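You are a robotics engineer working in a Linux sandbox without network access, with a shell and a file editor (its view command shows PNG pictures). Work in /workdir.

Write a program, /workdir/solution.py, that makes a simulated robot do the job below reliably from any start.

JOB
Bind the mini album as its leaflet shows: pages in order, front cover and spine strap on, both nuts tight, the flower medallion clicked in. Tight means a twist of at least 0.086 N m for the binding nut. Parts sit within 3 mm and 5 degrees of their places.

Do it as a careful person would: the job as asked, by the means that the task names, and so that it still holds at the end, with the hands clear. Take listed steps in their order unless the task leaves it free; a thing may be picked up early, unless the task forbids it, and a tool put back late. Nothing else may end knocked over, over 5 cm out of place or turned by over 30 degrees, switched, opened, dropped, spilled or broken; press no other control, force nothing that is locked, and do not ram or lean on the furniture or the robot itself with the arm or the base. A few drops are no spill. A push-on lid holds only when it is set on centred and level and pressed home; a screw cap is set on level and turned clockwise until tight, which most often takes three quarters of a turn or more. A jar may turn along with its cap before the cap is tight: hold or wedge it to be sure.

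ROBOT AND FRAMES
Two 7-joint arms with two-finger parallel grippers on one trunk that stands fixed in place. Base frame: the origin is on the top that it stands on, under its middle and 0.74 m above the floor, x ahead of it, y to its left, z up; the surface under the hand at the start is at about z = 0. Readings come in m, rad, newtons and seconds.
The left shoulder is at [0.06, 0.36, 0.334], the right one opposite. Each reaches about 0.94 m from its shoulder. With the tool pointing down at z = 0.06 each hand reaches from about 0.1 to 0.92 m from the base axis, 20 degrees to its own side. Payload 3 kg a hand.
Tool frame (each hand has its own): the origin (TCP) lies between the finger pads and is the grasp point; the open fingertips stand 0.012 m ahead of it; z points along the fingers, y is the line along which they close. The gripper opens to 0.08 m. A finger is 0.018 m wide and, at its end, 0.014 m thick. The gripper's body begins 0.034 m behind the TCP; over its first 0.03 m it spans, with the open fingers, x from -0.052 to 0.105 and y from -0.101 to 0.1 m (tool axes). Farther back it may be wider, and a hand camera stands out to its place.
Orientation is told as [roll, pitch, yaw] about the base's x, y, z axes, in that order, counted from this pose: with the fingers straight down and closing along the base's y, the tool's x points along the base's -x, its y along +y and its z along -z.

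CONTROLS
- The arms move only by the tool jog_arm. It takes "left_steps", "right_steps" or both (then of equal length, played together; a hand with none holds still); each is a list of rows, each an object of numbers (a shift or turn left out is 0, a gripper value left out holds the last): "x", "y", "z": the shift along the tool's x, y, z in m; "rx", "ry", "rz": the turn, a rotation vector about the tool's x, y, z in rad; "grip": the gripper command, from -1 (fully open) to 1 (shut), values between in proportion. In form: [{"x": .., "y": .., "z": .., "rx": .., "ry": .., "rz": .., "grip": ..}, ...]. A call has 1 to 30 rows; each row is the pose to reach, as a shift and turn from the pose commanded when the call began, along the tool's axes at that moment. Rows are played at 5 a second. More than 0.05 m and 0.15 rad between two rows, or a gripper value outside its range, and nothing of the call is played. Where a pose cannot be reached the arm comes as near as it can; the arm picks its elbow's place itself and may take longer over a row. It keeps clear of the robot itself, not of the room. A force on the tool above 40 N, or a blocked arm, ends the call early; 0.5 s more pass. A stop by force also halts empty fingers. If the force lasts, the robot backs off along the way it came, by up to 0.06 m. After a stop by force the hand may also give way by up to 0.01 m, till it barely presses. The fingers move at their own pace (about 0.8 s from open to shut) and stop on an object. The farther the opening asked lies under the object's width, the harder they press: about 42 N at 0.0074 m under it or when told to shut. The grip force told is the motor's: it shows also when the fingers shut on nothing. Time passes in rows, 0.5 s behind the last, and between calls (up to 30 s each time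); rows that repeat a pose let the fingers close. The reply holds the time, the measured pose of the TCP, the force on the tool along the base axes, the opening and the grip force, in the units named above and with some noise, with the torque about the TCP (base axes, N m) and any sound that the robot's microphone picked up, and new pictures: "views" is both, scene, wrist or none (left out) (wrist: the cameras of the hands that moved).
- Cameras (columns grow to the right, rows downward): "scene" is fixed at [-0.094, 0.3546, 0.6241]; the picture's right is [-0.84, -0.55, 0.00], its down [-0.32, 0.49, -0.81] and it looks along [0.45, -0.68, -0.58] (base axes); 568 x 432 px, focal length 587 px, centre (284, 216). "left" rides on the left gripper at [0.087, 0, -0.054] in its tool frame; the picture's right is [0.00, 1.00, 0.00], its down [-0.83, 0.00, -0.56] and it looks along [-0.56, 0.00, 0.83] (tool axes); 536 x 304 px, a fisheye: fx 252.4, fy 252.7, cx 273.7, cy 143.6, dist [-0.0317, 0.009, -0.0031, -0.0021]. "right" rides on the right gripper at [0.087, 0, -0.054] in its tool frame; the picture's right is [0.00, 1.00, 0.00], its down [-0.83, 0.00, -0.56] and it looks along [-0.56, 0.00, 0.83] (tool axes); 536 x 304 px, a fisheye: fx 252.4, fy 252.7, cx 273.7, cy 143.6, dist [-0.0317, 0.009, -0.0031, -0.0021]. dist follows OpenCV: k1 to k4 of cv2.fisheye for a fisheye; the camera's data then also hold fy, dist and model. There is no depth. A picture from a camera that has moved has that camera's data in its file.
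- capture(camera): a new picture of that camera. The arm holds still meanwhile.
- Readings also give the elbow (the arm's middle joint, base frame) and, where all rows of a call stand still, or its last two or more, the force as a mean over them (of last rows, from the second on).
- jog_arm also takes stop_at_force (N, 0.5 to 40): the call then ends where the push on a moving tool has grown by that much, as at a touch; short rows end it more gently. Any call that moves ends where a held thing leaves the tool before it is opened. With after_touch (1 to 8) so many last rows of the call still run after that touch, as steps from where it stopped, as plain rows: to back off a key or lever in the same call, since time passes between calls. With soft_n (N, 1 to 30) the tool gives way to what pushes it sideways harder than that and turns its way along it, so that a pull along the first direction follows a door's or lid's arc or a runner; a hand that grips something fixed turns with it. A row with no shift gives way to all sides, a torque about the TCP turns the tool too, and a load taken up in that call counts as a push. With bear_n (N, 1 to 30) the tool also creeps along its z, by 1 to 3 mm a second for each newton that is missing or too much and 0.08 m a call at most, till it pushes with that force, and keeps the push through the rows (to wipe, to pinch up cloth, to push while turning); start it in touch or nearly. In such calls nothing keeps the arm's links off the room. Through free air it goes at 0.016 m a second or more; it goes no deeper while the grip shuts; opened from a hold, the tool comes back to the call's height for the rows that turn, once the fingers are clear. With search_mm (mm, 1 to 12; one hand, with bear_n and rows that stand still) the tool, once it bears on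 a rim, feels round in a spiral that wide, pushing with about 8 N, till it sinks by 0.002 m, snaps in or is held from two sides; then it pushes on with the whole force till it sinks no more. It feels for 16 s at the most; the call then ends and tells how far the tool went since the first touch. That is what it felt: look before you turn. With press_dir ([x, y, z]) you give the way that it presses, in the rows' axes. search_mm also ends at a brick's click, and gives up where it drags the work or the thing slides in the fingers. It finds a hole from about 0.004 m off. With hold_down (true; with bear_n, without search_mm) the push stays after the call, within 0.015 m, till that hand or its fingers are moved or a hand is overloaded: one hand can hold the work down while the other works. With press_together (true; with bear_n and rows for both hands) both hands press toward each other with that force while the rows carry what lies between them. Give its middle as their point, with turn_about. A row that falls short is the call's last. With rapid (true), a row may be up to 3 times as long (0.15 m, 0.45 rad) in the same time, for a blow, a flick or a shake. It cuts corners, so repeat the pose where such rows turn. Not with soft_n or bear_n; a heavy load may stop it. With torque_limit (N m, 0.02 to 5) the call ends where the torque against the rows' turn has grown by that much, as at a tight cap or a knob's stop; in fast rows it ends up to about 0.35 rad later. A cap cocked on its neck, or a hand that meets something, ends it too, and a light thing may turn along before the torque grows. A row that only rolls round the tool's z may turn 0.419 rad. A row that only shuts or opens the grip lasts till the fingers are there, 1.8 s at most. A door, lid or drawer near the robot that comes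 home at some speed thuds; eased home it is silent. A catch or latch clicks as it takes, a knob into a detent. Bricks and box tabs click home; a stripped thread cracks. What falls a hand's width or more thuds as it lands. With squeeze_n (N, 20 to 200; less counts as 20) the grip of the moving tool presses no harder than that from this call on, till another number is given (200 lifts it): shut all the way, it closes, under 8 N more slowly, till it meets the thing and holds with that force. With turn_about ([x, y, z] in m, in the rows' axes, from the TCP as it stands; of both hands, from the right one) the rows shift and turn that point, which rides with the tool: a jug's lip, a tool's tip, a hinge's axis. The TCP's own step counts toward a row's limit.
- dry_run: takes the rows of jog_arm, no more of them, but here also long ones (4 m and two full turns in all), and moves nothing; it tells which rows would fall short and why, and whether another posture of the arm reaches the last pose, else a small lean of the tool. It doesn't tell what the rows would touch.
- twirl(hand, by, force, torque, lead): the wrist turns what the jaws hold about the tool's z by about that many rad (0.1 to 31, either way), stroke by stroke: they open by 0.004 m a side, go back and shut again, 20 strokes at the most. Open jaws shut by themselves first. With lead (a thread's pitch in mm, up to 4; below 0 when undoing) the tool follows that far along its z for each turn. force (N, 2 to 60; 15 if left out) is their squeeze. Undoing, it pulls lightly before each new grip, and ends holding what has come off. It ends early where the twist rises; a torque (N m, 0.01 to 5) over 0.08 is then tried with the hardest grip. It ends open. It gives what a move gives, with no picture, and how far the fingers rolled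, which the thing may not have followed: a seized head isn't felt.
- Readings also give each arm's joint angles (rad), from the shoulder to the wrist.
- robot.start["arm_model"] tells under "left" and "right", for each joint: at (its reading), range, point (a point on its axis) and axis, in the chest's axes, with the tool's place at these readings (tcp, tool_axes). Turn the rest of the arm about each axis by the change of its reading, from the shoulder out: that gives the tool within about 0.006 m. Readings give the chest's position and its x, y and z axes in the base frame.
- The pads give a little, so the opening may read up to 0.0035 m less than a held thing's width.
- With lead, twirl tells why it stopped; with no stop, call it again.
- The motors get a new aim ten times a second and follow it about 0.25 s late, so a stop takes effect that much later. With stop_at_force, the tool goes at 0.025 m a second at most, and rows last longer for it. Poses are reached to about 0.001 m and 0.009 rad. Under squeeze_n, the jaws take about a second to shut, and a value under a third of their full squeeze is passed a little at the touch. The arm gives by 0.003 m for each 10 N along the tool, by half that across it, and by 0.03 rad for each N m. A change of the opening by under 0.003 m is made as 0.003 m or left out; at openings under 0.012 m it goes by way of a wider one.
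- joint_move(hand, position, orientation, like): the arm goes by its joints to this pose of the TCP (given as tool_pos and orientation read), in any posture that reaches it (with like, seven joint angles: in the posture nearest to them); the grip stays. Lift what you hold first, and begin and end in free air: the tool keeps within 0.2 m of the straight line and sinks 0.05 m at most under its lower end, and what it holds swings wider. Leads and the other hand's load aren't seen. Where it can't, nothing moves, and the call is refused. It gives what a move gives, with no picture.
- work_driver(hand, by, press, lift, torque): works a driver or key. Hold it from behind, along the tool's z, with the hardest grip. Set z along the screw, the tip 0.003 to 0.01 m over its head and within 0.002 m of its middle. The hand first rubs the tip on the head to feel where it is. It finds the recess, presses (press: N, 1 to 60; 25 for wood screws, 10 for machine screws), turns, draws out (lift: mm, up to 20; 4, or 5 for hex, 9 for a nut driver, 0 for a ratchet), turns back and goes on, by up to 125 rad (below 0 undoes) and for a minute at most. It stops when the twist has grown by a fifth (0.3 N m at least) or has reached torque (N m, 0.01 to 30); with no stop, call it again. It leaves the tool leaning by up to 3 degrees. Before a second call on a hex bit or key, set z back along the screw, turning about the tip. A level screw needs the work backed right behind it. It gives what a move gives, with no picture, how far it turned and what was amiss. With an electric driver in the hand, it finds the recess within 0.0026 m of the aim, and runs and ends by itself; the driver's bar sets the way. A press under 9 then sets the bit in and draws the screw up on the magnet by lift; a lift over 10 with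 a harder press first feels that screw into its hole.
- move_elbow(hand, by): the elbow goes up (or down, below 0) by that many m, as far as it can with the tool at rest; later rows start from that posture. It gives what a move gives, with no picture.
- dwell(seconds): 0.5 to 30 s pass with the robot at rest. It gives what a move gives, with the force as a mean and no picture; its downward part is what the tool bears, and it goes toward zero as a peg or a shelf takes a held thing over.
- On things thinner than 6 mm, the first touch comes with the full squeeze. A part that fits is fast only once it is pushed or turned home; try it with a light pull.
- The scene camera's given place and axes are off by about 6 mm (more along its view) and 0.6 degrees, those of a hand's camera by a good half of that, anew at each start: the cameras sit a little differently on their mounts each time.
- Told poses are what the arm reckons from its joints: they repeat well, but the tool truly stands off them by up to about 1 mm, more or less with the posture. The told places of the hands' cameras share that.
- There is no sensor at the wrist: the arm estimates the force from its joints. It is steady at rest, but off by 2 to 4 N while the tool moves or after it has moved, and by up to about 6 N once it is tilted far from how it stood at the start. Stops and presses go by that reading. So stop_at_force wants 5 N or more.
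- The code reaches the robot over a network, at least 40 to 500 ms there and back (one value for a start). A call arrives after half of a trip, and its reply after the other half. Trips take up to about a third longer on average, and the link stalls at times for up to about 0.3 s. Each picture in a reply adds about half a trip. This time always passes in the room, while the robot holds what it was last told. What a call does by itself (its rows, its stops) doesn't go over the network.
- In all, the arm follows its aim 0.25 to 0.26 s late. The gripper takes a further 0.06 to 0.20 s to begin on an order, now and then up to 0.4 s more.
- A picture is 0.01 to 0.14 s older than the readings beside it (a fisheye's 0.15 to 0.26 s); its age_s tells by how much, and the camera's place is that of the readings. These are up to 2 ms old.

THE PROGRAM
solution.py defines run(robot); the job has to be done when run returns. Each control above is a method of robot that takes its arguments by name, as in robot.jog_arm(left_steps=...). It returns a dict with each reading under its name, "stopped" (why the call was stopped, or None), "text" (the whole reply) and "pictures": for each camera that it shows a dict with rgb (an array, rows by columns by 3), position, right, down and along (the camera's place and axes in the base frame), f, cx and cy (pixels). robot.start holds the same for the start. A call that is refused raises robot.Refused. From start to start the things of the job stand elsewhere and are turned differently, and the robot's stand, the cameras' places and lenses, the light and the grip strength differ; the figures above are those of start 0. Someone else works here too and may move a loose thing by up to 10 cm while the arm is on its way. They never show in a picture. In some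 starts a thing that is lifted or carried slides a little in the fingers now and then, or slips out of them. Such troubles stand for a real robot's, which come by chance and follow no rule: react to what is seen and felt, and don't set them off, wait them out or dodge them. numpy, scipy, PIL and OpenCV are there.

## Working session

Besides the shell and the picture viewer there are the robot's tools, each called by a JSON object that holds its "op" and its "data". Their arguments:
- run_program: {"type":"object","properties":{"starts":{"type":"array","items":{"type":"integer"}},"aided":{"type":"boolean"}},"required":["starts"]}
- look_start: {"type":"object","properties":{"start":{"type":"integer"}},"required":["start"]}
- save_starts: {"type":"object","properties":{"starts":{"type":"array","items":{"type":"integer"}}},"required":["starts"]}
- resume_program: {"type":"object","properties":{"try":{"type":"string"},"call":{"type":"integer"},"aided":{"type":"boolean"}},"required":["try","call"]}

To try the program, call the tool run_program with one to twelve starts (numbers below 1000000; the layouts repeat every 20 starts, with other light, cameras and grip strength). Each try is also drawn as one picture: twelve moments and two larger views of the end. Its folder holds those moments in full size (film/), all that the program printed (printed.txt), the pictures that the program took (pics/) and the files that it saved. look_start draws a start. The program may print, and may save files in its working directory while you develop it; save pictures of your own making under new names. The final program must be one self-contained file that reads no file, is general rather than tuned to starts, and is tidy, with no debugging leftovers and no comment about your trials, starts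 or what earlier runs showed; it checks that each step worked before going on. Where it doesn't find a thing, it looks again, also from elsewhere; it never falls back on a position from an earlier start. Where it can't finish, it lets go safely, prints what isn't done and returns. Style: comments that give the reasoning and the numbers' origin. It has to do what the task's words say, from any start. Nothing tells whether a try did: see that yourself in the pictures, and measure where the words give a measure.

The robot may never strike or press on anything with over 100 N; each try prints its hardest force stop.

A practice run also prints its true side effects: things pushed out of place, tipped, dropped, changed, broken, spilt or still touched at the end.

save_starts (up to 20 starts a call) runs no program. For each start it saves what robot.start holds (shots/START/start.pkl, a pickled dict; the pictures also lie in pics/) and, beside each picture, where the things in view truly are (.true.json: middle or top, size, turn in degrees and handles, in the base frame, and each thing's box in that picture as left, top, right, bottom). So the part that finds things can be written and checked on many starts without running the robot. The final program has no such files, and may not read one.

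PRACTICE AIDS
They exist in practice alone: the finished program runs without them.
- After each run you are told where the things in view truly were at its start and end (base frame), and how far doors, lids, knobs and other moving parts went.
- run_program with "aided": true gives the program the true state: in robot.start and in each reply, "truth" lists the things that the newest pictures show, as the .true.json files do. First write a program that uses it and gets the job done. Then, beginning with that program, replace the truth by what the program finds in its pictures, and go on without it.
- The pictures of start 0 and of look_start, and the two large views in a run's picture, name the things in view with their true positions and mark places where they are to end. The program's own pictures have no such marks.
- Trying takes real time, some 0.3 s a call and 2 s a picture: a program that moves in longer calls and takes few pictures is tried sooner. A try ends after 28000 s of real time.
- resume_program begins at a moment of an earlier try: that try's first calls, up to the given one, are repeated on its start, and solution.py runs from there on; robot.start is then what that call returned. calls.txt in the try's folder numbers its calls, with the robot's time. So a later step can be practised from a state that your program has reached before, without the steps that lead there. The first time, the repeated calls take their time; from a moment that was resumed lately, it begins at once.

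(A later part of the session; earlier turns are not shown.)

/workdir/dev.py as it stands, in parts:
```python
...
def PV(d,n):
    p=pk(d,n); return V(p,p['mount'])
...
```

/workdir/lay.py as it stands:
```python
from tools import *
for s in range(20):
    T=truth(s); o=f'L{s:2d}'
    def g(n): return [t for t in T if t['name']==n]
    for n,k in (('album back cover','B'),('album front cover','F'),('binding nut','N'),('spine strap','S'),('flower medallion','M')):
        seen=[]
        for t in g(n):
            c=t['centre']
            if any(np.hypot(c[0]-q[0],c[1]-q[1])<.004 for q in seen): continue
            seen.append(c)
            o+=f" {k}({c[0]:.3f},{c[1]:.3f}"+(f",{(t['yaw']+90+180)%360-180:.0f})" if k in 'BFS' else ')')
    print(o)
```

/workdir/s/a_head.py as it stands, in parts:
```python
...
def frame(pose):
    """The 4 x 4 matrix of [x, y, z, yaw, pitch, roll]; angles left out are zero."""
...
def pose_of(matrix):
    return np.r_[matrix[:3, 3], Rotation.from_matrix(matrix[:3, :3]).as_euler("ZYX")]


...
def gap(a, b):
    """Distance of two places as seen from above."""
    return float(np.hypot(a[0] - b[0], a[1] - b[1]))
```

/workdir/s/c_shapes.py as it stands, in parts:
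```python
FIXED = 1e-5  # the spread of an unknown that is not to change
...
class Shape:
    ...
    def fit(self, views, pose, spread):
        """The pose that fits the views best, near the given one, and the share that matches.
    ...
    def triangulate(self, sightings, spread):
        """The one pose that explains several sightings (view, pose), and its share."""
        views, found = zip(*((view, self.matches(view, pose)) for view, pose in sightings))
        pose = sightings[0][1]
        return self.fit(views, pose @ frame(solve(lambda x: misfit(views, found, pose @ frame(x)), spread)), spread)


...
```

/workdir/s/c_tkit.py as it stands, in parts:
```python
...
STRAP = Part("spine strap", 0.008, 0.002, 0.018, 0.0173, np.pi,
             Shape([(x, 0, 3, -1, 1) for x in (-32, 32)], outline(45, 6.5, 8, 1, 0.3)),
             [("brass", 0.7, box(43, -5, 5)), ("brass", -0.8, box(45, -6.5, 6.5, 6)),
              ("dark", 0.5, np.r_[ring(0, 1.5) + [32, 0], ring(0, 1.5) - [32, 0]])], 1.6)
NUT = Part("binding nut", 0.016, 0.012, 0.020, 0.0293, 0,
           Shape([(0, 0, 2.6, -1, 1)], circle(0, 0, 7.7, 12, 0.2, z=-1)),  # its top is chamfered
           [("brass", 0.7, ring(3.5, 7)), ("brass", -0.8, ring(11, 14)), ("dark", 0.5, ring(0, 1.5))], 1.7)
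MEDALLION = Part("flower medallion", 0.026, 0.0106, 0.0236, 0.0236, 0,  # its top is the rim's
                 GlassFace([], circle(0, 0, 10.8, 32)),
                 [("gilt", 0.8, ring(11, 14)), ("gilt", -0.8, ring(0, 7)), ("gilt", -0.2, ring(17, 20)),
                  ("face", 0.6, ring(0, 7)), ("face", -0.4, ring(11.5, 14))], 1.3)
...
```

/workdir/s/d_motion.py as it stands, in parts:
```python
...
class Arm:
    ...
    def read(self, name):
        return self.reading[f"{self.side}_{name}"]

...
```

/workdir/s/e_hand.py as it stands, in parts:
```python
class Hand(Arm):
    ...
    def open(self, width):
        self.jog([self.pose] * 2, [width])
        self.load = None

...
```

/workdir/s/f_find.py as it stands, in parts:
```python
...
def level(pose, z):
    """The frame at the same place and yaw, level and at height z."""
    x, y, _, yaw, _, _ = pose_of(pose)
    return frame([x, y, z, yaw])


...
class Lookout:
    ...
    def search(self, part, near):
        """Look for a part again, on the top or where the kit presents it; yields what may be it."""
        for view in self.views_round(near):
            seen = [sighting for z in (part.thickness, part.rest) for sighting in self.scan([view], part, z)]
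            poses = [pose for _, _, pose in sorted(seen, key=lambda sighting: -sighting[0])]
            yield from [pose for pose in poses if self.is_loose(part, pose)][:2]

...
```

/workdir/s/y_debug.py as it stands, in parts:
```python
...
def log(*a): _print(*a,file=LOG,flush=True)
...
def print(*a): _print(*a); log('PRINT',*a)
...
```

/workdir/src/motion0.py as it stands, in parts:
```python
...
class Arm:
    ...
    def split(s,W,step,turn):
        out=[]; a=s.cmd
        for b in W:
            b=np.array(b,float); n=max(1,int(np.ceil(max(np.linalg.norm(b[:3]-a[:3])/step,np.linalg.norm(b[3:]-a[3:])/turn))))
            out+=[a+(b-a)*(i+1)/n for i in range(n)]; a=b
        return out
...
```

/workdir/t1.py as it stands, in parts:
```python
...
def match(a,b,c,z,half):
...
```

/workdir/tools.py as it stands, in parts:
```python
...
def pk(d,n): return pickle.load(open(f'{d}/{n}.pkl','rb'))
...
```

```bash
cd /workdir; grep -c "left the tool" runs/03*/log.txt runs/02*/log.txt 2>/dev/null | grep -v ":0"; grep -h -B3 -A6 "left the tool" runs/038_start30/log.txt | grep -v -E "^sight|^triang" | cut -c1-250; ls runs | tr '\n' ' '; python lay.py
```

```text
runs/032_start16/log.txt:1
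runs/033_start18/log.txt:1
runs/038_start9/log.txt:1
runs/028_start30/log.txt:1
runs/029_start30/log.txt:1
002_start1 003_start16 005_start18 006_start18 007_start18 008_start18 009_start18 010_start18 011_start18 012_start18 013_start18 014_start18 015_start12 015_start14 015_start15 015_start19 016_start0 017_start0 018_start14 019_start20 019_start25 019_start27 019_start28 019_start30 019_start31 019_start33 019_start36 020_start33 021_start20 021_start25 021_start27 021_start28 021_start29 021_start30 021_start31 021_start34 021_start36 022_start30 023_start30 024_start30 025_start30 026_start30 027_start30 028_start30 029_start30 030_start30 031_start30 032_start16 033_start18 034_start18 035_start18 036_start14 037_start13 038_start0 038_start12 038_start13 038_start14 038_start15 038_start16 038_start19 038_start2 038_start30 038_start4 038_start6 038_start9 039_start19 L 0 B(0.261,-0.221,-173) F(0.429,-0.251,2) N(0.224,-0.385) N(0.225,-0.431) S(0.203,-0.059,25) M(0.224,-0.105)
L 1 B(0.266,-0.117,168) F(0.434,-0.126,2) N(0.178,-0.249) N(0.207,-0.284) S(0.234,0.051,7) M(0.241,0.001)
L 2 B(0.163,-0.083,-4) F(0.308,-0.121,0) N(0.105,-0.170) N(0.117,-0.218) S(0.163,0.062,21) M(0.181,0.016)
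L 3 B(0.271,-0.089,-24) F(0.435,-0.128,0) N(0.273,-0.221) N(0.284,-0.286) S(0.303,0.081,-7) M(0.297,0.031)
L 4 B(0.245,-0.128,13) F(0.433,-0.161,3) N(0.292,-0.248) N(0.293,-0.298) S(0.162,0.034,28) M(0.186,-0.010)
L 5 B(0.189,-0.060,-12) F(0.321,-0.150,2) N(0.108,-0.160) N(0.097,-0.195) S(0.134,0.087,-3) M(0.132,0.037)
L 6 B(0.201,-0.082,29) F(0.381,-0.111,2) N(0.210,-0.233) N(0.190,-0.278) S(0.222,0.081,-10) M(0.213,0.032)
L 7 B(0.232,-0.121,-2) F(0.370,-0.138,-2) S(0.214,0.071,-36) M(0.185,0.030)
L 8 B(0.240,-0.078,8) F(0.370,-0.152,3) S(0.199,0.094,-3) M(0.197,0.044)
L 9 B(0.231,-0.104,73) F(0.384,-0.116,-2) N(0.250,-0.224) N(0.245,-0.305) S(0.202,0.106,-26) M(0.180,0.061)
L10 B(0.259,-0.169,2) F(0.409,-0.157,0) N(0.214,-0.291) N(0.240,-0.334) S(0.263,-0.023,21) M(0.281,-0.070)
L11 B(0.187,-0.067,-25) F(0.364,-0.093,-1) S(0.165,0.085,8) M(0.172,0.035)
L12 B(0.128,-0.079,-108) F(0.327,-0.072,-1) S(0.188,0.117,-20) M(0.171,0.070)
L13 B(0.179,-0.071,-162) F(0.377,-0.065,2) N(0.143,-0.167) N(0.110,-0.225) S(0.203,0.090,-26) M(0.181,0.046)
L14 B(0.230,-0.324,-94) F(0.427,-0.340,-3) N(0.223,-0.507) N(0.219,-0.536) S(0.244,-0.139,27) M(0.267,-0.183)
L15 B(0.292,-0.173,-5) F(0.437,-0.164,0) N(0.197,-0.255) N(0.204,-0.305) S(0.153,-0.031,4) M(0.166,-0.071)
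L16 B(0.278,-0.112,-9) F(0.431,-0.164,4) N(0.300,-0.232) N(0.280,-0.277) S(0.247,0.048,4) M(0.243,-0.015)
L17 B(0.283,-0.132,1) F(0.423,-0.160,3) N(0.300,-0.224) N(0.274,-0.267) S(0.184,0.007,-14) M(0.172,-0.042)
L18 B(0.232,-0.115,8) F(0.361,-0.073,-1) N(0.203,-0.205) N(0.210,-0.254) S(0.182,0.072,17) M(0.197,0.025)
L19 B(0.159,-0.081,10) F(0.326,-0.154,-4) N(0.123,-0.171) N(0.119,-0.221) S(0.170,0.124,-20) M(0.153,0.077)
```

```bash
cd /workdir; for d in 032_start16 033_start18 029_start30; do echo == $d; grep -h -B2 -A7 "left the tool" runs/$d/log.txt | grep -v -E "^sight|^triang" | cut -c1-250; done; for d in runs/038*; do echo $d $(grep -E "^see_load" $d/log.txt | python3 -c "
import sys,re,ast
last=None
for l in sys.stdin:
    m=re.search(r'see_load (.*) held (\[.*?\]) at (\[.*?\]) share (\S+)',l); h=ast.literal_eval(m[2])
    if last and last[0]==m[1] and (abs(h[2]-last[1][2])>1.5 or abs(h[4]-last[1][4])>30) and ast.literal_eval(m[3])[2]>45: print(m[1],'dz %.1f dp %.0f'%(h[2]-last[1][2],h[4]-last[1][4]),end='; ')
    last=(m[1],h)
"); done
```

```text
== 032_start16
  v013 t136 left [440.1, -340.0, 25.4, 64.0, 0.0, 0.0] q3 0.47 open 0.0571 F [0.3, 0.1, -0.2]
see_load red page held [4.1, 0.5, -6.9, 3.4, -2.2, 0.0] at [444.2, -339.3, 18.5, 67.4, -2.2, 0.0] share 0.95 ('T', [444.0, -339.0, 17.0], 70, 0, [16.0, 19.0])
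  JOG False row 14 (left hand): the held thing left the tool; the comma [311.9, -26.9, 65.0, -159.3, 0.0, 0.0] [312.0, -26.7, 65.1, -161.0, 0.0, 2.0] [-0.2, -0.3, 1.0] []
PRINT Trying again: the left hand did not get to [0.31, -0.03, 0.06, -0.16]
  v014 t147 left [311.7, -26.6, 65.0, -161.0, 0.0, 2.0] q3 0.69 open 0.0725 F [-0.1, -0.2, -0.5]
measure red page [316.2, -28.5, 8.8, -115.3, 131.8, -2.3] ('T', [316.0, -28.0, 8.0], -105, 8, [0.0, 16.0])
  v015 t157 left [313.2, -27.8, 16.8, -115.0, 134.0, -3.0] q3 0.63 open 0.0571 F [0.4, 0.6, 1.4]
see_load red page held [3.8, 0.4, -7.5, -0.4, -2.1, 2.1] at [316.0, -27.8, 8.9, -115.3, 131.9, -1.0] share 0.97 ('T', [316.0, -28.0, 8.0], -105, 8, [0.0, 16.0])
  v016 t163 left [311.5, -27.0, 65.0, -157.0, -1.0, -1.0] q3 0.66 open 0.0571 F [-0.2, 0.8, 0.0]
== 033_start18
see_album [222.3, -51.7, -1850.6] share 0.84 ('T', [222.0, -51.0, 12.0], -1850, 0, [0.0, 24.0])
S (32.8, 0.0149, 12.8, -0.02, 34.2) (0.4, -0.09) (110.0, -78.0, 0.023)
  JOG False row 5 (left hand): the held thing left the tool; the comman [235.1, -88.1, 27.2, -2345.3, 4.0, 1.0] [233.5, -88.3, 27.9, -1850.0, 2.0, 5.0] [-0.6, 0.9, 2.0] []
Traceback (most recent call last):
  File "solution.py", line 1234, in run
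    try: _run(robot)
         ~~~~^^^^^^^
  File "solution.py", line 1226, in run
    for n in (10,10,10,10,4): strokes(J,n); checkpoint(J,'n%d_%d'%(i,COUNT[0]))
                              ~~~~~~~^^^^^
== 029_start30
see_load red page held [5.0, 0.5, -9.5, -2.9, 27.7, -0.4] at [281.9, -78.4, 56.0, 25.2, 27.7, 1.6] share 1.00 ('T', [282.0, -79.0, 55.0], 35, 2, [52.0, 58.0])
see_album [258.9, -169.0, 27.9] share 0.93 ('T', [259.0, -169.0, 12.0], 35, 0, [0.0, 24.0])
  JOG False stopped in row 4 (left hand): the held thing left the tool; the commanded pose is now the measured one [253.6, -169.7, 65.0, 30.7, -27.7, 0.3] [256.2, -164.2, 65.1, 31.0, -26.0, -2.0] ['stopped in row 4 (left hand): the held thing left th
Traceback (most recent call last):
  File "solution.py", line 1085, in run
    try: _run(robot)
         ~~~~^^^^^^^
  File "solution.py", line 1071, in run
    goal=J.line_up(hand,POST_TIP+0.002+part.thickness)
  File "solution.py", line 936, in line_up
runs/038_start0
runs/038_start12
runs/038_start13
runs/038_start14
runs/038_start15
runs/038_start16
runs/038_start19
runs/038_start2
runs/038_start30
runs/038_start4
runs/038_start6 spine strap dz -3.1 dp 0;
runs/038_start9
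```

```bash
cd /workdir; sed -n 80,161p runs/038_start13/log.txt | grep -v -E "^sight|^triang" | cut -c1-235
```

```text
put_in None
  v033 t334 left [370.8, 22.2, 64.9, 26.0, -11.0, -6.0] q3 0.41 open 0.072 F [-2.4, 0.2, 1.1] Mz 0.05 g 0.0
close_in purple page ('left', [0.0, 0.0], [374.8, 22.5, 18.6, 25.5, 0.0, 0.0], ('T', [375.0, 23.0, 17.0], 35, 0, [16.0, 19.0]))
  v034 t346 left [370.6, 22.3, 26.7, 25.0, -3.0, -2.0] q3 0.30 open 0.0571 F [0.7, 0.5, 0.8] Mz 0.02 g 19.1
see_load purple page held [4.6, -0.2, -7.7, 0.8, 1.3, -0.3] at [375.2, 22.2, 19.0, 25.8, -1.7, -2.3] share 0.95 ('T', [375.0, 23.0, 17.0], 35, 0, [16.0, 19.0])
  v035 t359 left [186.0, -163.4, 65.3, -2834.0, 0.0, -2.0] q3 0.92 open 0.0571 F [-0.5, 0.4, -0.4] Mz 0.05 g 19.6
see_album [178.1, -71.8, -2839.4] share 0.85 ('T', [178.0, -71.0, 12.0], -2827, 0, [0.0, 24.0])
see_load purple page held [4.5, 0.0, -7.4, 0.0, 1.5, 1.0] at [181.7, -164.8, 57.9, -2834.0, 1.5, -1.0] share 0.93 ('T', [182.0, -164.0, 56.0], -2827, 0, [55.0, 58.0])
  v036 t364 left [181.9, -70.2, 49.8, -2842.0, -1.0, -2.0] q3 0.91 open 0.0571 F [-0.8, 2.0, 1.8] Mz 0.19 g 19.4
see_load purple page held [4.5, -0.0, -7.4, -0.4, 1.2, 0.7] at [177.5, -71.5, 42.4, -2842.4, 0.2, -1.3] share 0.93 ('T', [178.0, -71.0, 4.0], -2845, 0, [3.0, 6.0])
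  JOG False row 4 (left hand): the force on the tool changed by as much [182.5, -70.7, 29.0, -2842.3, -7.6, -4.6] [182.6, -70.9, 34.2, -2836.0, -2.0, -5.0] [-0.2, 2.5, 1.8] []
  v037 t371 left [182.5, -70.9, 34.2, -2836.0, -2.0, -5.0] q3 0.85 open 0.0571 F [-0.3, 2.6, 1.7] Mz 0.09 g 19.3
see_load purple page held [4.6, -0.1, -7.4, -0.6, -0.5, 0.4] at [178.0, -72.2, 26.8, -2836.6, -2.5, -4.6] share 0.90 ('T', [178.0, -72.0, 25.0], -2827, 0, [24.0, 27.0])
  v038 t380 left [182.5, -69.7, 29.0, -2845.0, 2.0, 2.0] q3 0.83 open 0.0571 F [0.0, 0.8, 0.7] Mz 0.26 g 19.5
see_load purple page held [4.6, -0.1, -7.4, -1.4, -0.2, 0.7] at [178.1, -71.0, 21.6, -2846.4, 1.8, 2.7] share 0.88 ('T', [178.0, -71.0, 7.0], -2845, 0, [6.0, 8.0])
  v039 t390 left [182.5, -69.7, 23.0, -2845.0, 2.0, 2.0] q3 0.81 open 0.0571 F [-1.0, 2.1, 3.1] Mz 0.21 g 18.9
see_load purple page held [4.5, -0.0, -7.3, -1.3, 0.4, 0.6] at [178.2, -71.0, 15.7, -2846.3, 2.4, 2.6] share 0.88 ('T', [178.0, -71.0, 6.0], -2845, 0, [5.0, 8.0])
  v040 t403 left [181.9, -69.8, 64.8, 286.0, 5.0, 0.0] q3 0.45 open 0.072 F [-1.2, 1.7, -0.6] Mz 0.04 g 0.2
close_in purple page ('left', [3141.6, 0.0], [179.4, -74.5, 13.3, -2843.8, 0.0, 0.0], ('T', [179.0, -74.0, 7.0], -2845, 0, [5.0, 8.0]))
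CHECKPOINT purple 404.9
put_in None
  v041 t409 left [372.6, -66.5, 66.5, 24.0, 5.0, -4.0] q3 0.44 open 0.072 F [-1.2, 1.7, -0.4] Mz 0.02 g 0.0
close_in front cover ('left', [0.0, 0.0], [377.4, -65.4, 19.5, 26.5, 0.0, 0.0], ('T', [377.0, -65.0, 18.0], 35, 0, [16.0, 19.0]))
  v042 t421 left [373.7, -65.4, 26.9, 33.0, -2.0, -9.0] q3 0.36 open 0.0571 F [-0.2, 1.2, 1.5] Mz 0.12 g 18.7
see_load front cover held [3.8, -0.1, -7.6, -6.2, 0.9, 7.5] at [377.5, -65.4, 19.3, 26.8, -1.1, -1.4] share 0.91 ('T', [377.0, -65.0, 18.0], 35, 0, [16.0, 19.0])
  v043 t432 left [186.4, -166.4, 65.2, -2840.0, -2.0, 5.0] q3 0.92 open 0.0571 F [0.3, 1.5, -0.1] Mz 0.04 g 19.1
see_album [178.6, -74.3, -2842.1] share 0.90 ('T', [179.0, -74.0, 12.0], -2845, 0, [0.0, 24.0])
see_load front cover held [3.9, 0.0, -7.3, -6.7, -0.5, 10.8] at [182.7, -167.6, 57.9, -2846.7, -2.5, 15.8] share 0.84 ('T', [183.0, -167.0, 56.0], -2845, 1, [54.0, 58.0])
  v044 t438 left [181.7, -73.0, 50.4, -2840.0, -4.0, -7.0] q3 0.93 open 0.0571 F [-0.2, 1.2, 1.6] Mz 0.06 g 18.8
see_load front cover held [3.9, 0.0, -7.4, -6.3, -0.6, 8.2] at [177.9, -74.1, 43.1, -2846.3, -4.7, 1.2] share 0.88 ('T', [178.0, -74.0, 41.0], -2845, 0, [39.0, 43.0])
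  v045 t446 left [183.2, -73.3, 29.3, -2840.0, -3.0, -9.0] q3 0.85 open 0.0571 F [-1.1, 1.7, 1.2] Mz 0.02 g 18.9
see_load front cover held [3.9, 0.1, -7.2, -6.0, -1.1, 10.2] at [179.4, -74.5, 22.1, -2845.9, -4.2, 1.2] share 0.78 ('T', [180.0, -74.0, 20.0], -2845, 0, [18.0, 22.0])
  v046 t456 left [182.4, -73.2, 25.4, -2840.0, -3.0, -7.0] q3 0.84 open 0.0571 F [0.4, -0.2, 2.5] Mz 0.16 g 18.9
see_load front cover held [4.0, 0.0, -7.3, -6.4, -2.1, 9.0] at [178.6, -74.4, 18.1, -2846.4, -5.1, 2.0] share 0.78 ('T', [179.0, -74.0, 16.0], -2845, 0, [15.0, 18.0])
  v047 t469 left [182.0, -73.3, 65.0, 286.0, 0.0, -5.0] q3 0.45 open 0.072 F [-0.6, 1.3, 1.0] Mz 0.05 g 0.2
close_in front cover ('left', [3141.6, 0.0], [181.7, -80.7, 15.7, -2855.3, 0.0, 0.0], ('T', [181.0, -80.0, 14.0], -2862, 0, [13.0, 16.0]))
PRINT A step did not work out: the front cover lies beside its place
  v048 t481 left [219.7, -119.7, 190.1, -2702.0, 197.0, 0.0] q3 0.73 open 0.08 F [-1.1, 0.5, -0.2] Mz -0.22 g 0.1
  v049 t489 left [279.7, -99.9, 199.4, -7.0, 503.0, -2.0] q3 0.46 open 0.08 F [-2.5, 0.5, -0.5] Mz 0.15 g 0.0
  v050 t495 left [289.3, -150.1, 189.4, -1504.0, 195.0, -4.0] q3 0.56 open 0.08 F [0.1, 1.8, 0.2] Mz 0.06 g 0.1
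  v051 t501 left [300.4, 59.8, 199.6, -5.0, 504.0, -2.0] q3 0.35 open 0.08 F [0.2, -1.3, -1.3] Mz -0.02 g 0.2
  v052 t506 left [350.2, 0.1, 178.9, -3.0, 154.0, 3.0] q3 0.43 open 0.08 F [0.2, 1.2, 0.8] Mz 0.09 g 0.0
  v053 t510 left [289.1, -269.9, 200.0, -7.0, 499.0, 0.0] q3 0.54 open 0.08 F [-0.1, 0.2, 1.3] Mz 0.12 g 0.0
see_album [181.9, -78.3, -2854.6] share 0.72 ('T', [182.0, -81.0, 12.0], -2862, 0, [0.0, 24.0])
  v054 t516 left [185.0, -79.4, 64.6, 279.0, 3.0, 2.0] q3 0.42 open 0.071 F [-0.1, 0.6, 0.7] Mz 0.11 g 0.0
close_in front cover ('left', [3141.6, 0.0], [181.8, -80.8, 15.9, -2855.1, 0.0, 0.0], ('T', [181.0, -80.0, 14.0], -2862, 0, [13.0, 16.0]))
CHECKPOINT front 517.8
put_in None
  v055 t528 left [203.8, 89.5, 72.3, 2677.0, -251.0, 3.0] q3 1.35 open 0.0231 F [-0.8, 1.0, -0.5] Mz 0.01 g 0.0
  v056 t533 left [181.4, 45.2, 72.8, 2677.0, -251.0, 3.0] q3 1.30 open 0.0231 F [0.9, 2.7, -1.6] Mz 0.14 g 0.1
close_in spine strap ('left', [0.0, -250.0], [203.2, 90.3, 18.0, 2687.0, -0.0, 0.0], ('T', [203.0, 90.0, 21.0], -454, 0, [16.0, 25.0]))
  v057 t545 left [203.3, 90.5, 33.0, 2682.0, -246.0, 2.0] q3 1.12 open 0.0071 F [-0.8, 1.3, 1.9] Mz 0.02 g 24.7
see_load spine strap held [-2.8, 0.1, -14.8, -0.1, 246.0, -2.0] at [202.5, 90.8, 18.0, 2682.3, -0.0, 0.0] share 0.94 ('T', [203.0, 90.0, 21.0], -454, 0, [16.0, 25.0])
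  v058 t553 left [186.9, -172.5, 64.9, -2859.0, -4.0, 1.0] q3 0.92 open 0.0071 F [-0.7, 1.5, 0.5] Mz 0.09 g 24.5
see_album [180.5, -80.5, -2854.4] share 0.94 ('T', [182.0, -81.0, 12.0], -2862, 0, [0.0, 24.0])
see_load spine strap held [-2.9, 0.1, -15.1, -0.1, 246.0, -2.0] at [189.6, -171.8, 49.8, -2858.9, 242.0, -0.9] share 0.94 ('T', [190.0, -171.0, 52.0], 279, 14, [37.0, 68.0])
  v059 t558 left [186.5, -100.1, 56.9, -2860.0, -244.0, 5.0] q3 1.01 open 0.0071 F [0.8, 1.5, 2.3] Mz 0.1 g 24.9
see_load spine strap held [-2.9, 0.1, -15.1, -0.1, 246.0, -2.0] at [185.7, -100.5, 41.5, -2858.9, 2.0, 2.9] share 0.83 ('T', [186.0, -100.0, 44.0], 279, 0, [40.0, 49.0])
  v060 t566 left [187.6, -100.3, 37.1, -2857.0, -242.0, 0.0] q3 0.95 open 0.0071 F [-0.2, 1.2, 0.9] Mz 0.29 g 24.8
see_load spine strap held [-2.9, 0.1, -15.1, -0.2, 248.7, -2.0] at [186.8, -100.6, 21.7, -2857.1, 6.7, -1.9] share 0.94 ('T', [187.0, -100.0, 24.0], 279, 0, [19.0, 29.0])
  JOG False row 4 (left hand): the force on the tool changed by as much [187.9, -100.4, 32.7, -2850.2, -241.0, 1.0] [187.1, -101.3, 34.8, -2857.0, -242.0, 0.0] [0.0, 0.4, 1.3] []
  v061 t575 left [187.2, -101.3, 35.0, -2857.0, -242.0, 0.0] q3 0.94 open 0.0071 F [0.0, 0.6, 1.3] Mz 0.07 g 24.5
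see_load spine strap held [-2.9, 0.1, -15.1, 0.0, 150.4, -1.9] at [186.4, -101.6, 19.6, -2857.0, -91.6, -1.9] share 0.94 ('T', [187.0, -101.0, 22.0], 279, 0, [18.0, 27.0])
  JOG False row 5 (left hand): the force on the tool changed by as much [187.1, -101.3, 32.7, -2857.0, -242.0, 0.0] [187.3, -101.0, 35.0, -2857.0, -244.0, 0.0] [0.3, 1.3, 2.1] []
  v062 t584 left [187.3, -101.0, 35.0, -2857.0, -244.0, 0.0] q3 0.94 open 0.0071 F [0.3, 1.1, 2.2] Mz 0.09 g 24.7
see_load spine strap held [-2.9, 0.1, -15.1, -0.1, 235.2, -2.0] at [186.5, -101.3, 19.6, -2857.1, -8.8, -1.9] share 0.89 ('T', [187.0, -101.0, 22.0], 279, 0, [18.0, 27.0])
  JOG False row 5 (left hand): the force on the tool changed by as much [187.3, -101.0, 32.7, -2857.0, -244.0, 0.0] [187.3, -101.7, 35.1, -2857.0, -244.0, 0.0] [0.1, 1.6, 2.5] []
  v063 t593 left [187.3, -101.7, 35.1, -2857.0, -244.0, 0.0] q3 0.94 open 0.0071 F [-0.2, 1.6, 2.5] Mz 0.13 g 24.5
see_load spine strap held [-2.9, 0.1, -15.1, -0.1, 234.7, -2.0] at [186.5, -102.0, 19.7, -2857.1, -9.3, -1.9] share 0.83 ('T', [187.0, -102.0, 22.0], 279, 0, [18.0, 27.0])
  v064 t603 left [187.6, -101.4, 32.9, -2857.0, -242.0, 0.0] q3 0.93 open 0.0071 F [0.9, -0.6, -0.3] Mz 0.14 g 24.2
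see_load spine strap held [-2.9, 0.1, -15.1, -0.1, 237.2, -2.0] at [186.8, -101.7, 17.5, -2857.1, -4.8, -1.9] share 0.83 ('T', [187.0, -101.0, 20.0], 279, 0, [16.0, 25.0])
  v065 t617 left [187.2, -101.8, 70.5, 286.0, 0.0, -3.0] q3 0.36 open 0.0223 F [-0.2, 0.0, 1.9] Mz 0.0 g 0.0
close_in spine strap ('left', [3141.6, 0.0], [186.9, -101.7, 17.3, -2864.5, 0.0, 0.0], ('T', [187.0, -101.0, 20.0], 279, 0, [16.0, 25.0]))
```

```bash
cd /workdir; cat > t27.py <<'E'
from dev import *
import ast
rows=[]
for d in sorted(glob.glob('runs/038*')):
    L=open(d+'/log.txt').read().split('\n'); seen=[]; vn=None
    for l in L:
        m=re.match(r'  (v\d+) ',l)
        if m: vn=m[1]
        m=re.match(r'sight (binding nut|spine strap|flower medallion) (\[.*)',l)
        if m: seen.append((vn,np.array(ast.literal_eval(m[2]))/1e3)); name=m[1]
        if l.startswith('close_in'):
            if len(seen)>=2 and 'False' not in l:
                part={p.name:p for p in (NUT,STRAP,MEDALLION)}[name]
                S=[(PV(d,n),frame(p)) for n,p in seen[-2:]]
                T=[t for t in pk(d,seen[-2][0])['truth'] if t['name']==name]
                if T:
                  t=min(T,key=lambda t:gap(t['centre'],seen[-1][1]))
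                  z0=part.rest if abs(seen[-1][1][2]-part.rest)<.0015 else .034 if abs(t['foot_top_z'][1]-.034)<.0006 else None
                  if z0 and t['tilt']<2 and gap(t['centre'],seen[-1][1])<.006:
                    turn=.1 if part.period else FIXED; hx=S[0][0].hand[:2,0]/np.linalg.norm(S[0][0].hand[:2,0]); o=[]
                    S=[(v,level(p,z0)) for v,p in S]
                    for sz in (.01,.001,.0005,.0003,FIXED):
                        p,sh=part.shape.triangulate(S,[.01,.01,sz,turn,FIXED,FIXED]); o.append((p[:2,3]-t['centre'][:2])@hx*1e3)
                        if sz==.01: z=(p[2,3]-z0)*1e3
                    p=part.shape.fit([S[0][0]],S[0][1],[.002,.002,FIXED,turn,FIXED,FIXED])[0]; o.append((p[:2,3]-t['centre'][:2])@hx*1e3)
                    rows.append((name[:3],pose_of(S[0][0].hand)[4],*o)); print(d[-7:],name[:3],'%.2f'%rows[-1][1],np.array(o),'%.1f'%z)
            seen=[]
for n in ('bin','spi','flo'):
  for pit in (0,1):
    A=np.array([r[2:] for r in rows if r[0]==n and (abs(r[1])>.1)==pit])
    if len(A): print(n,pit,len(A),'mean',A.mean(0),'rms',np.sqrt((A**2).mean(0)))
E
python t27.py | tail -62
```

```text
start12 flo -0.25 [1.62 1.62 1.62 1.62 1.6  1.59] -0.0
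start12 flo 0.00 [0.36 0.36 0.36 0.38 1.49 1.48] 1.3
start13 spi -0.25 [ 0.52  0.51  0.51  0.48  0.04 -0.03] -0.6
start13 bin -0.25 [0.96 0.96 0.96 0.95 0.89 0.99] -0.1
start13 bin -0.00 [0.28 0.28 0.28 0.28 0.24 0.21] -0.0
start13 bin -0.35 [0.48 0.48 0.49 0.53 0.59 0.56] 0.1
start13 bin 0.00 [-0.64 -0.62 -0.56 -0.36  0.22  0.07] 1.0
start13 bin -0.00 [0.03 0.03 0.04 0.09 0.25 0.16] 0.3
start13 bin -0.00 [-0.48 -0.48 -0.45 -0.4  -0.23 -0.28] 0.3
start13 bin -0.00 [-0.26 -0.26 -0.24 -0.21 -0.08 -0.14] 0.2
start13 bin 0.00 [-0.18 -0.17 -0.15 -0.09  0.11  0.06] 0.4
start13 bin -0.00 [-0.29 -0.28 -0.26 -0.22 -0.08  0.03] 0.3
start13 bin 0.00 [0.05 0.06 0.09 0.15 0.33 0.33] 0.3
start15 spi -0.00 [-0.36 -0.36 -0.35 -0.34 -0.21 -0.41] 0.2
start15 bin -0.25 [ 0.61  0.61  0.56  0.41 -0.27 -0.29] -0.8
start15 bin -0.00 [0.19 0.18 0.18 0.17 0.14 0.18] -0.1
start15 bin -0.25 [0.27 0.27 0.26 0.23 0.14 0.26] -0.2
start15 bin -0.01 [0.3  0.3  0.27 0.2  0.01 0.06] -0.3
start15 flo -0.00 [0.86 0.86 0.87 0.88 1.84 1.85] 1.2
start16 spi 0.01 [-0.47 -0.47 -0.48 -0.5  -0.75 -0.78] -0.5
start16 bin 0.01 [ 0.15  0.14  0.06 -0.14 -0.66 -0.59] -1.0
start16 bin 0.00 [0.15 0.15 0.15 0.14 0.11 0.07] -0.0
start16 bin 0.01 [-1.25 -1.25 -1.24 -1.22 -1.16 -1.01] 0.1
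start16 bin 0.00 [ 0.01  0.01 -0.01 -0.06 -0.22 -0.2 ] -0.3
start16 flo 0.01 [0.51 0.51 0.51 0.51 0.84 0.82] 0.4
start19 spi 0.00 [0.01 0.01 0.01 0.02 0.08 0.13] 0.1
start19 spi 0.00 [0.56 0.56 0.54 0.51 0.3  0.33] -0.5
start19 bin -0.25 [48.8  48.84 48.87 48.89 48.93 48.81] 0.1
start19 bin 0.01 [-0.94 -0.94 -0.95 -0.95 -0.97 -1.02] -0.0
start19 bin -0.25 [-1.   -1.   -1.04 -1.15 -1.64 -1.85] -0.5
_start2 spi -0.00 [0.38 0.38 0.38 0.37 0.27 0.21] -0.2
_start2 bin -0.25 [-0.28 -0.28 -0.3  -0.36 -0.66 -0.84] -0.3
_start2 bin -0.00 [0.27 0.26 0.24 0.2  0.07 0.05] -0.2
_start2 bin -0.25 [ 0.94  0.93  0.84  0.4  -0.65 -0.68] -1.3
start30 spi 0.00 [-0.38 -0.38 -0.39 -0.41 -0.67 -0.73] -0.5
start30 bin -0.25 [-0.01 -0.01 -0.02 -0.04 -0.14 -0.16] -0.1
start30 bin 0.00 [0.31 0.31 0.33 0.38 0.52 0.49] 0.3
start30 bin -0.25 [-0.1  -0.1  -0.1  -0.09 -0.07 -0.16] 0.0
start30 bin 0.00 [0.4  0.42 0.43 0.46 0.57 0.55] 0.2
start30 flo 0.00 [-0.45 -0.44 -0.44 -0.44 -0.32 -0.43] 0.2
start30 flo 0.00 [-0.22 -0.22 -0.22 -0.21  0.45  0.39] 0.9
_start4 spi 0.00 [0.3  0.3  0.29 0.28 0.17 0.24] -0.2
_start4 bin 0.00 [ 0.   -0.01 -0.07 -0.21 -0.52 -0.61] -0.6
_start4 bin 0.00 [0.56 0.56 0.56 0.55 0.53 0.52] -0.0
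_start4 bin 0.00 [0.08 0.09 0.14 0.25 0.52 0.46] 0.5
_start4 bin 0.00 [-0.5  -0.5  -0.55 -0.64 -0.87 -0.91] -0.5
_start4 bin -0.00 [-0.32 -0.32 -0.32 -0.32 -0.33 -0.53] -0.0
_start4 flo 0.00 [ 0.03  0.03  0.03  0.02 -0.25 -0.26] -0.4
_start4 flo 0.00 [-0.25 -0.24 -0.24 -0.23  0.49  0.55] 0.9
_start6 spi -0.00 [-0.28 -0.28 -0.28 -0.29 -0.39 -0.35] -0.2
_start6 bin -0.25 [-0.9  -0.9  -0.9  -0.89 -0.84 -0.6 ] 0.1
_start6 bin -0.00 [0.84 0.84 0.84 0.84 0.83 0.8 ] -0.0
_start6 bin -0.25 [ 0.44  0.42  0.3   0.15 -0.07 -0.25] -0.5
_start6 bin 0.00 [0.95 0.95 0.92 0.87 0.74 0.8 ] -0.2
_start6 flo -0.06 [0.7  0.7  0.7  0.7  0.62 0.71] -0.1
_start6 flo -0.00 [0.41 0.41 0.42 0.43 1.15 1.24] 0.9
bin 0 27 mean [ 0.    0.    0.    0.    0.02 -0.01] rms [0.48 0.48 0.47 0.47 0.5  0.49]
bin 1 14 mean [3.66 3.66 3.64 3.57 3.34 3.31] rms [13.06 13.07 13.07 13.08 13.09 13.06]
spi 0 8 mean [-0.03 -0.03 -0.03 -0.04 -0.15 -0.17] rms [0.37 0.37 0.37 0.37 0.42 0.45]
spi 1 2 mean [0.75 0.74 0.74 0.71 0.27 0.21] rms [0.78 0.78 0.77 0.75 0.36 0.32]
flo 0 9 mean [0.22 0.22 0.22 0.23 0.7  0.71] rms [0.48 0.48 0.48 0.49 0.98 1.  ]
flo 1 1 mean [1.62 1.62 1.62 1.62 1.6  1.59] rms [1.62 1.62 1.62 1.62 1.6  1.59]
```

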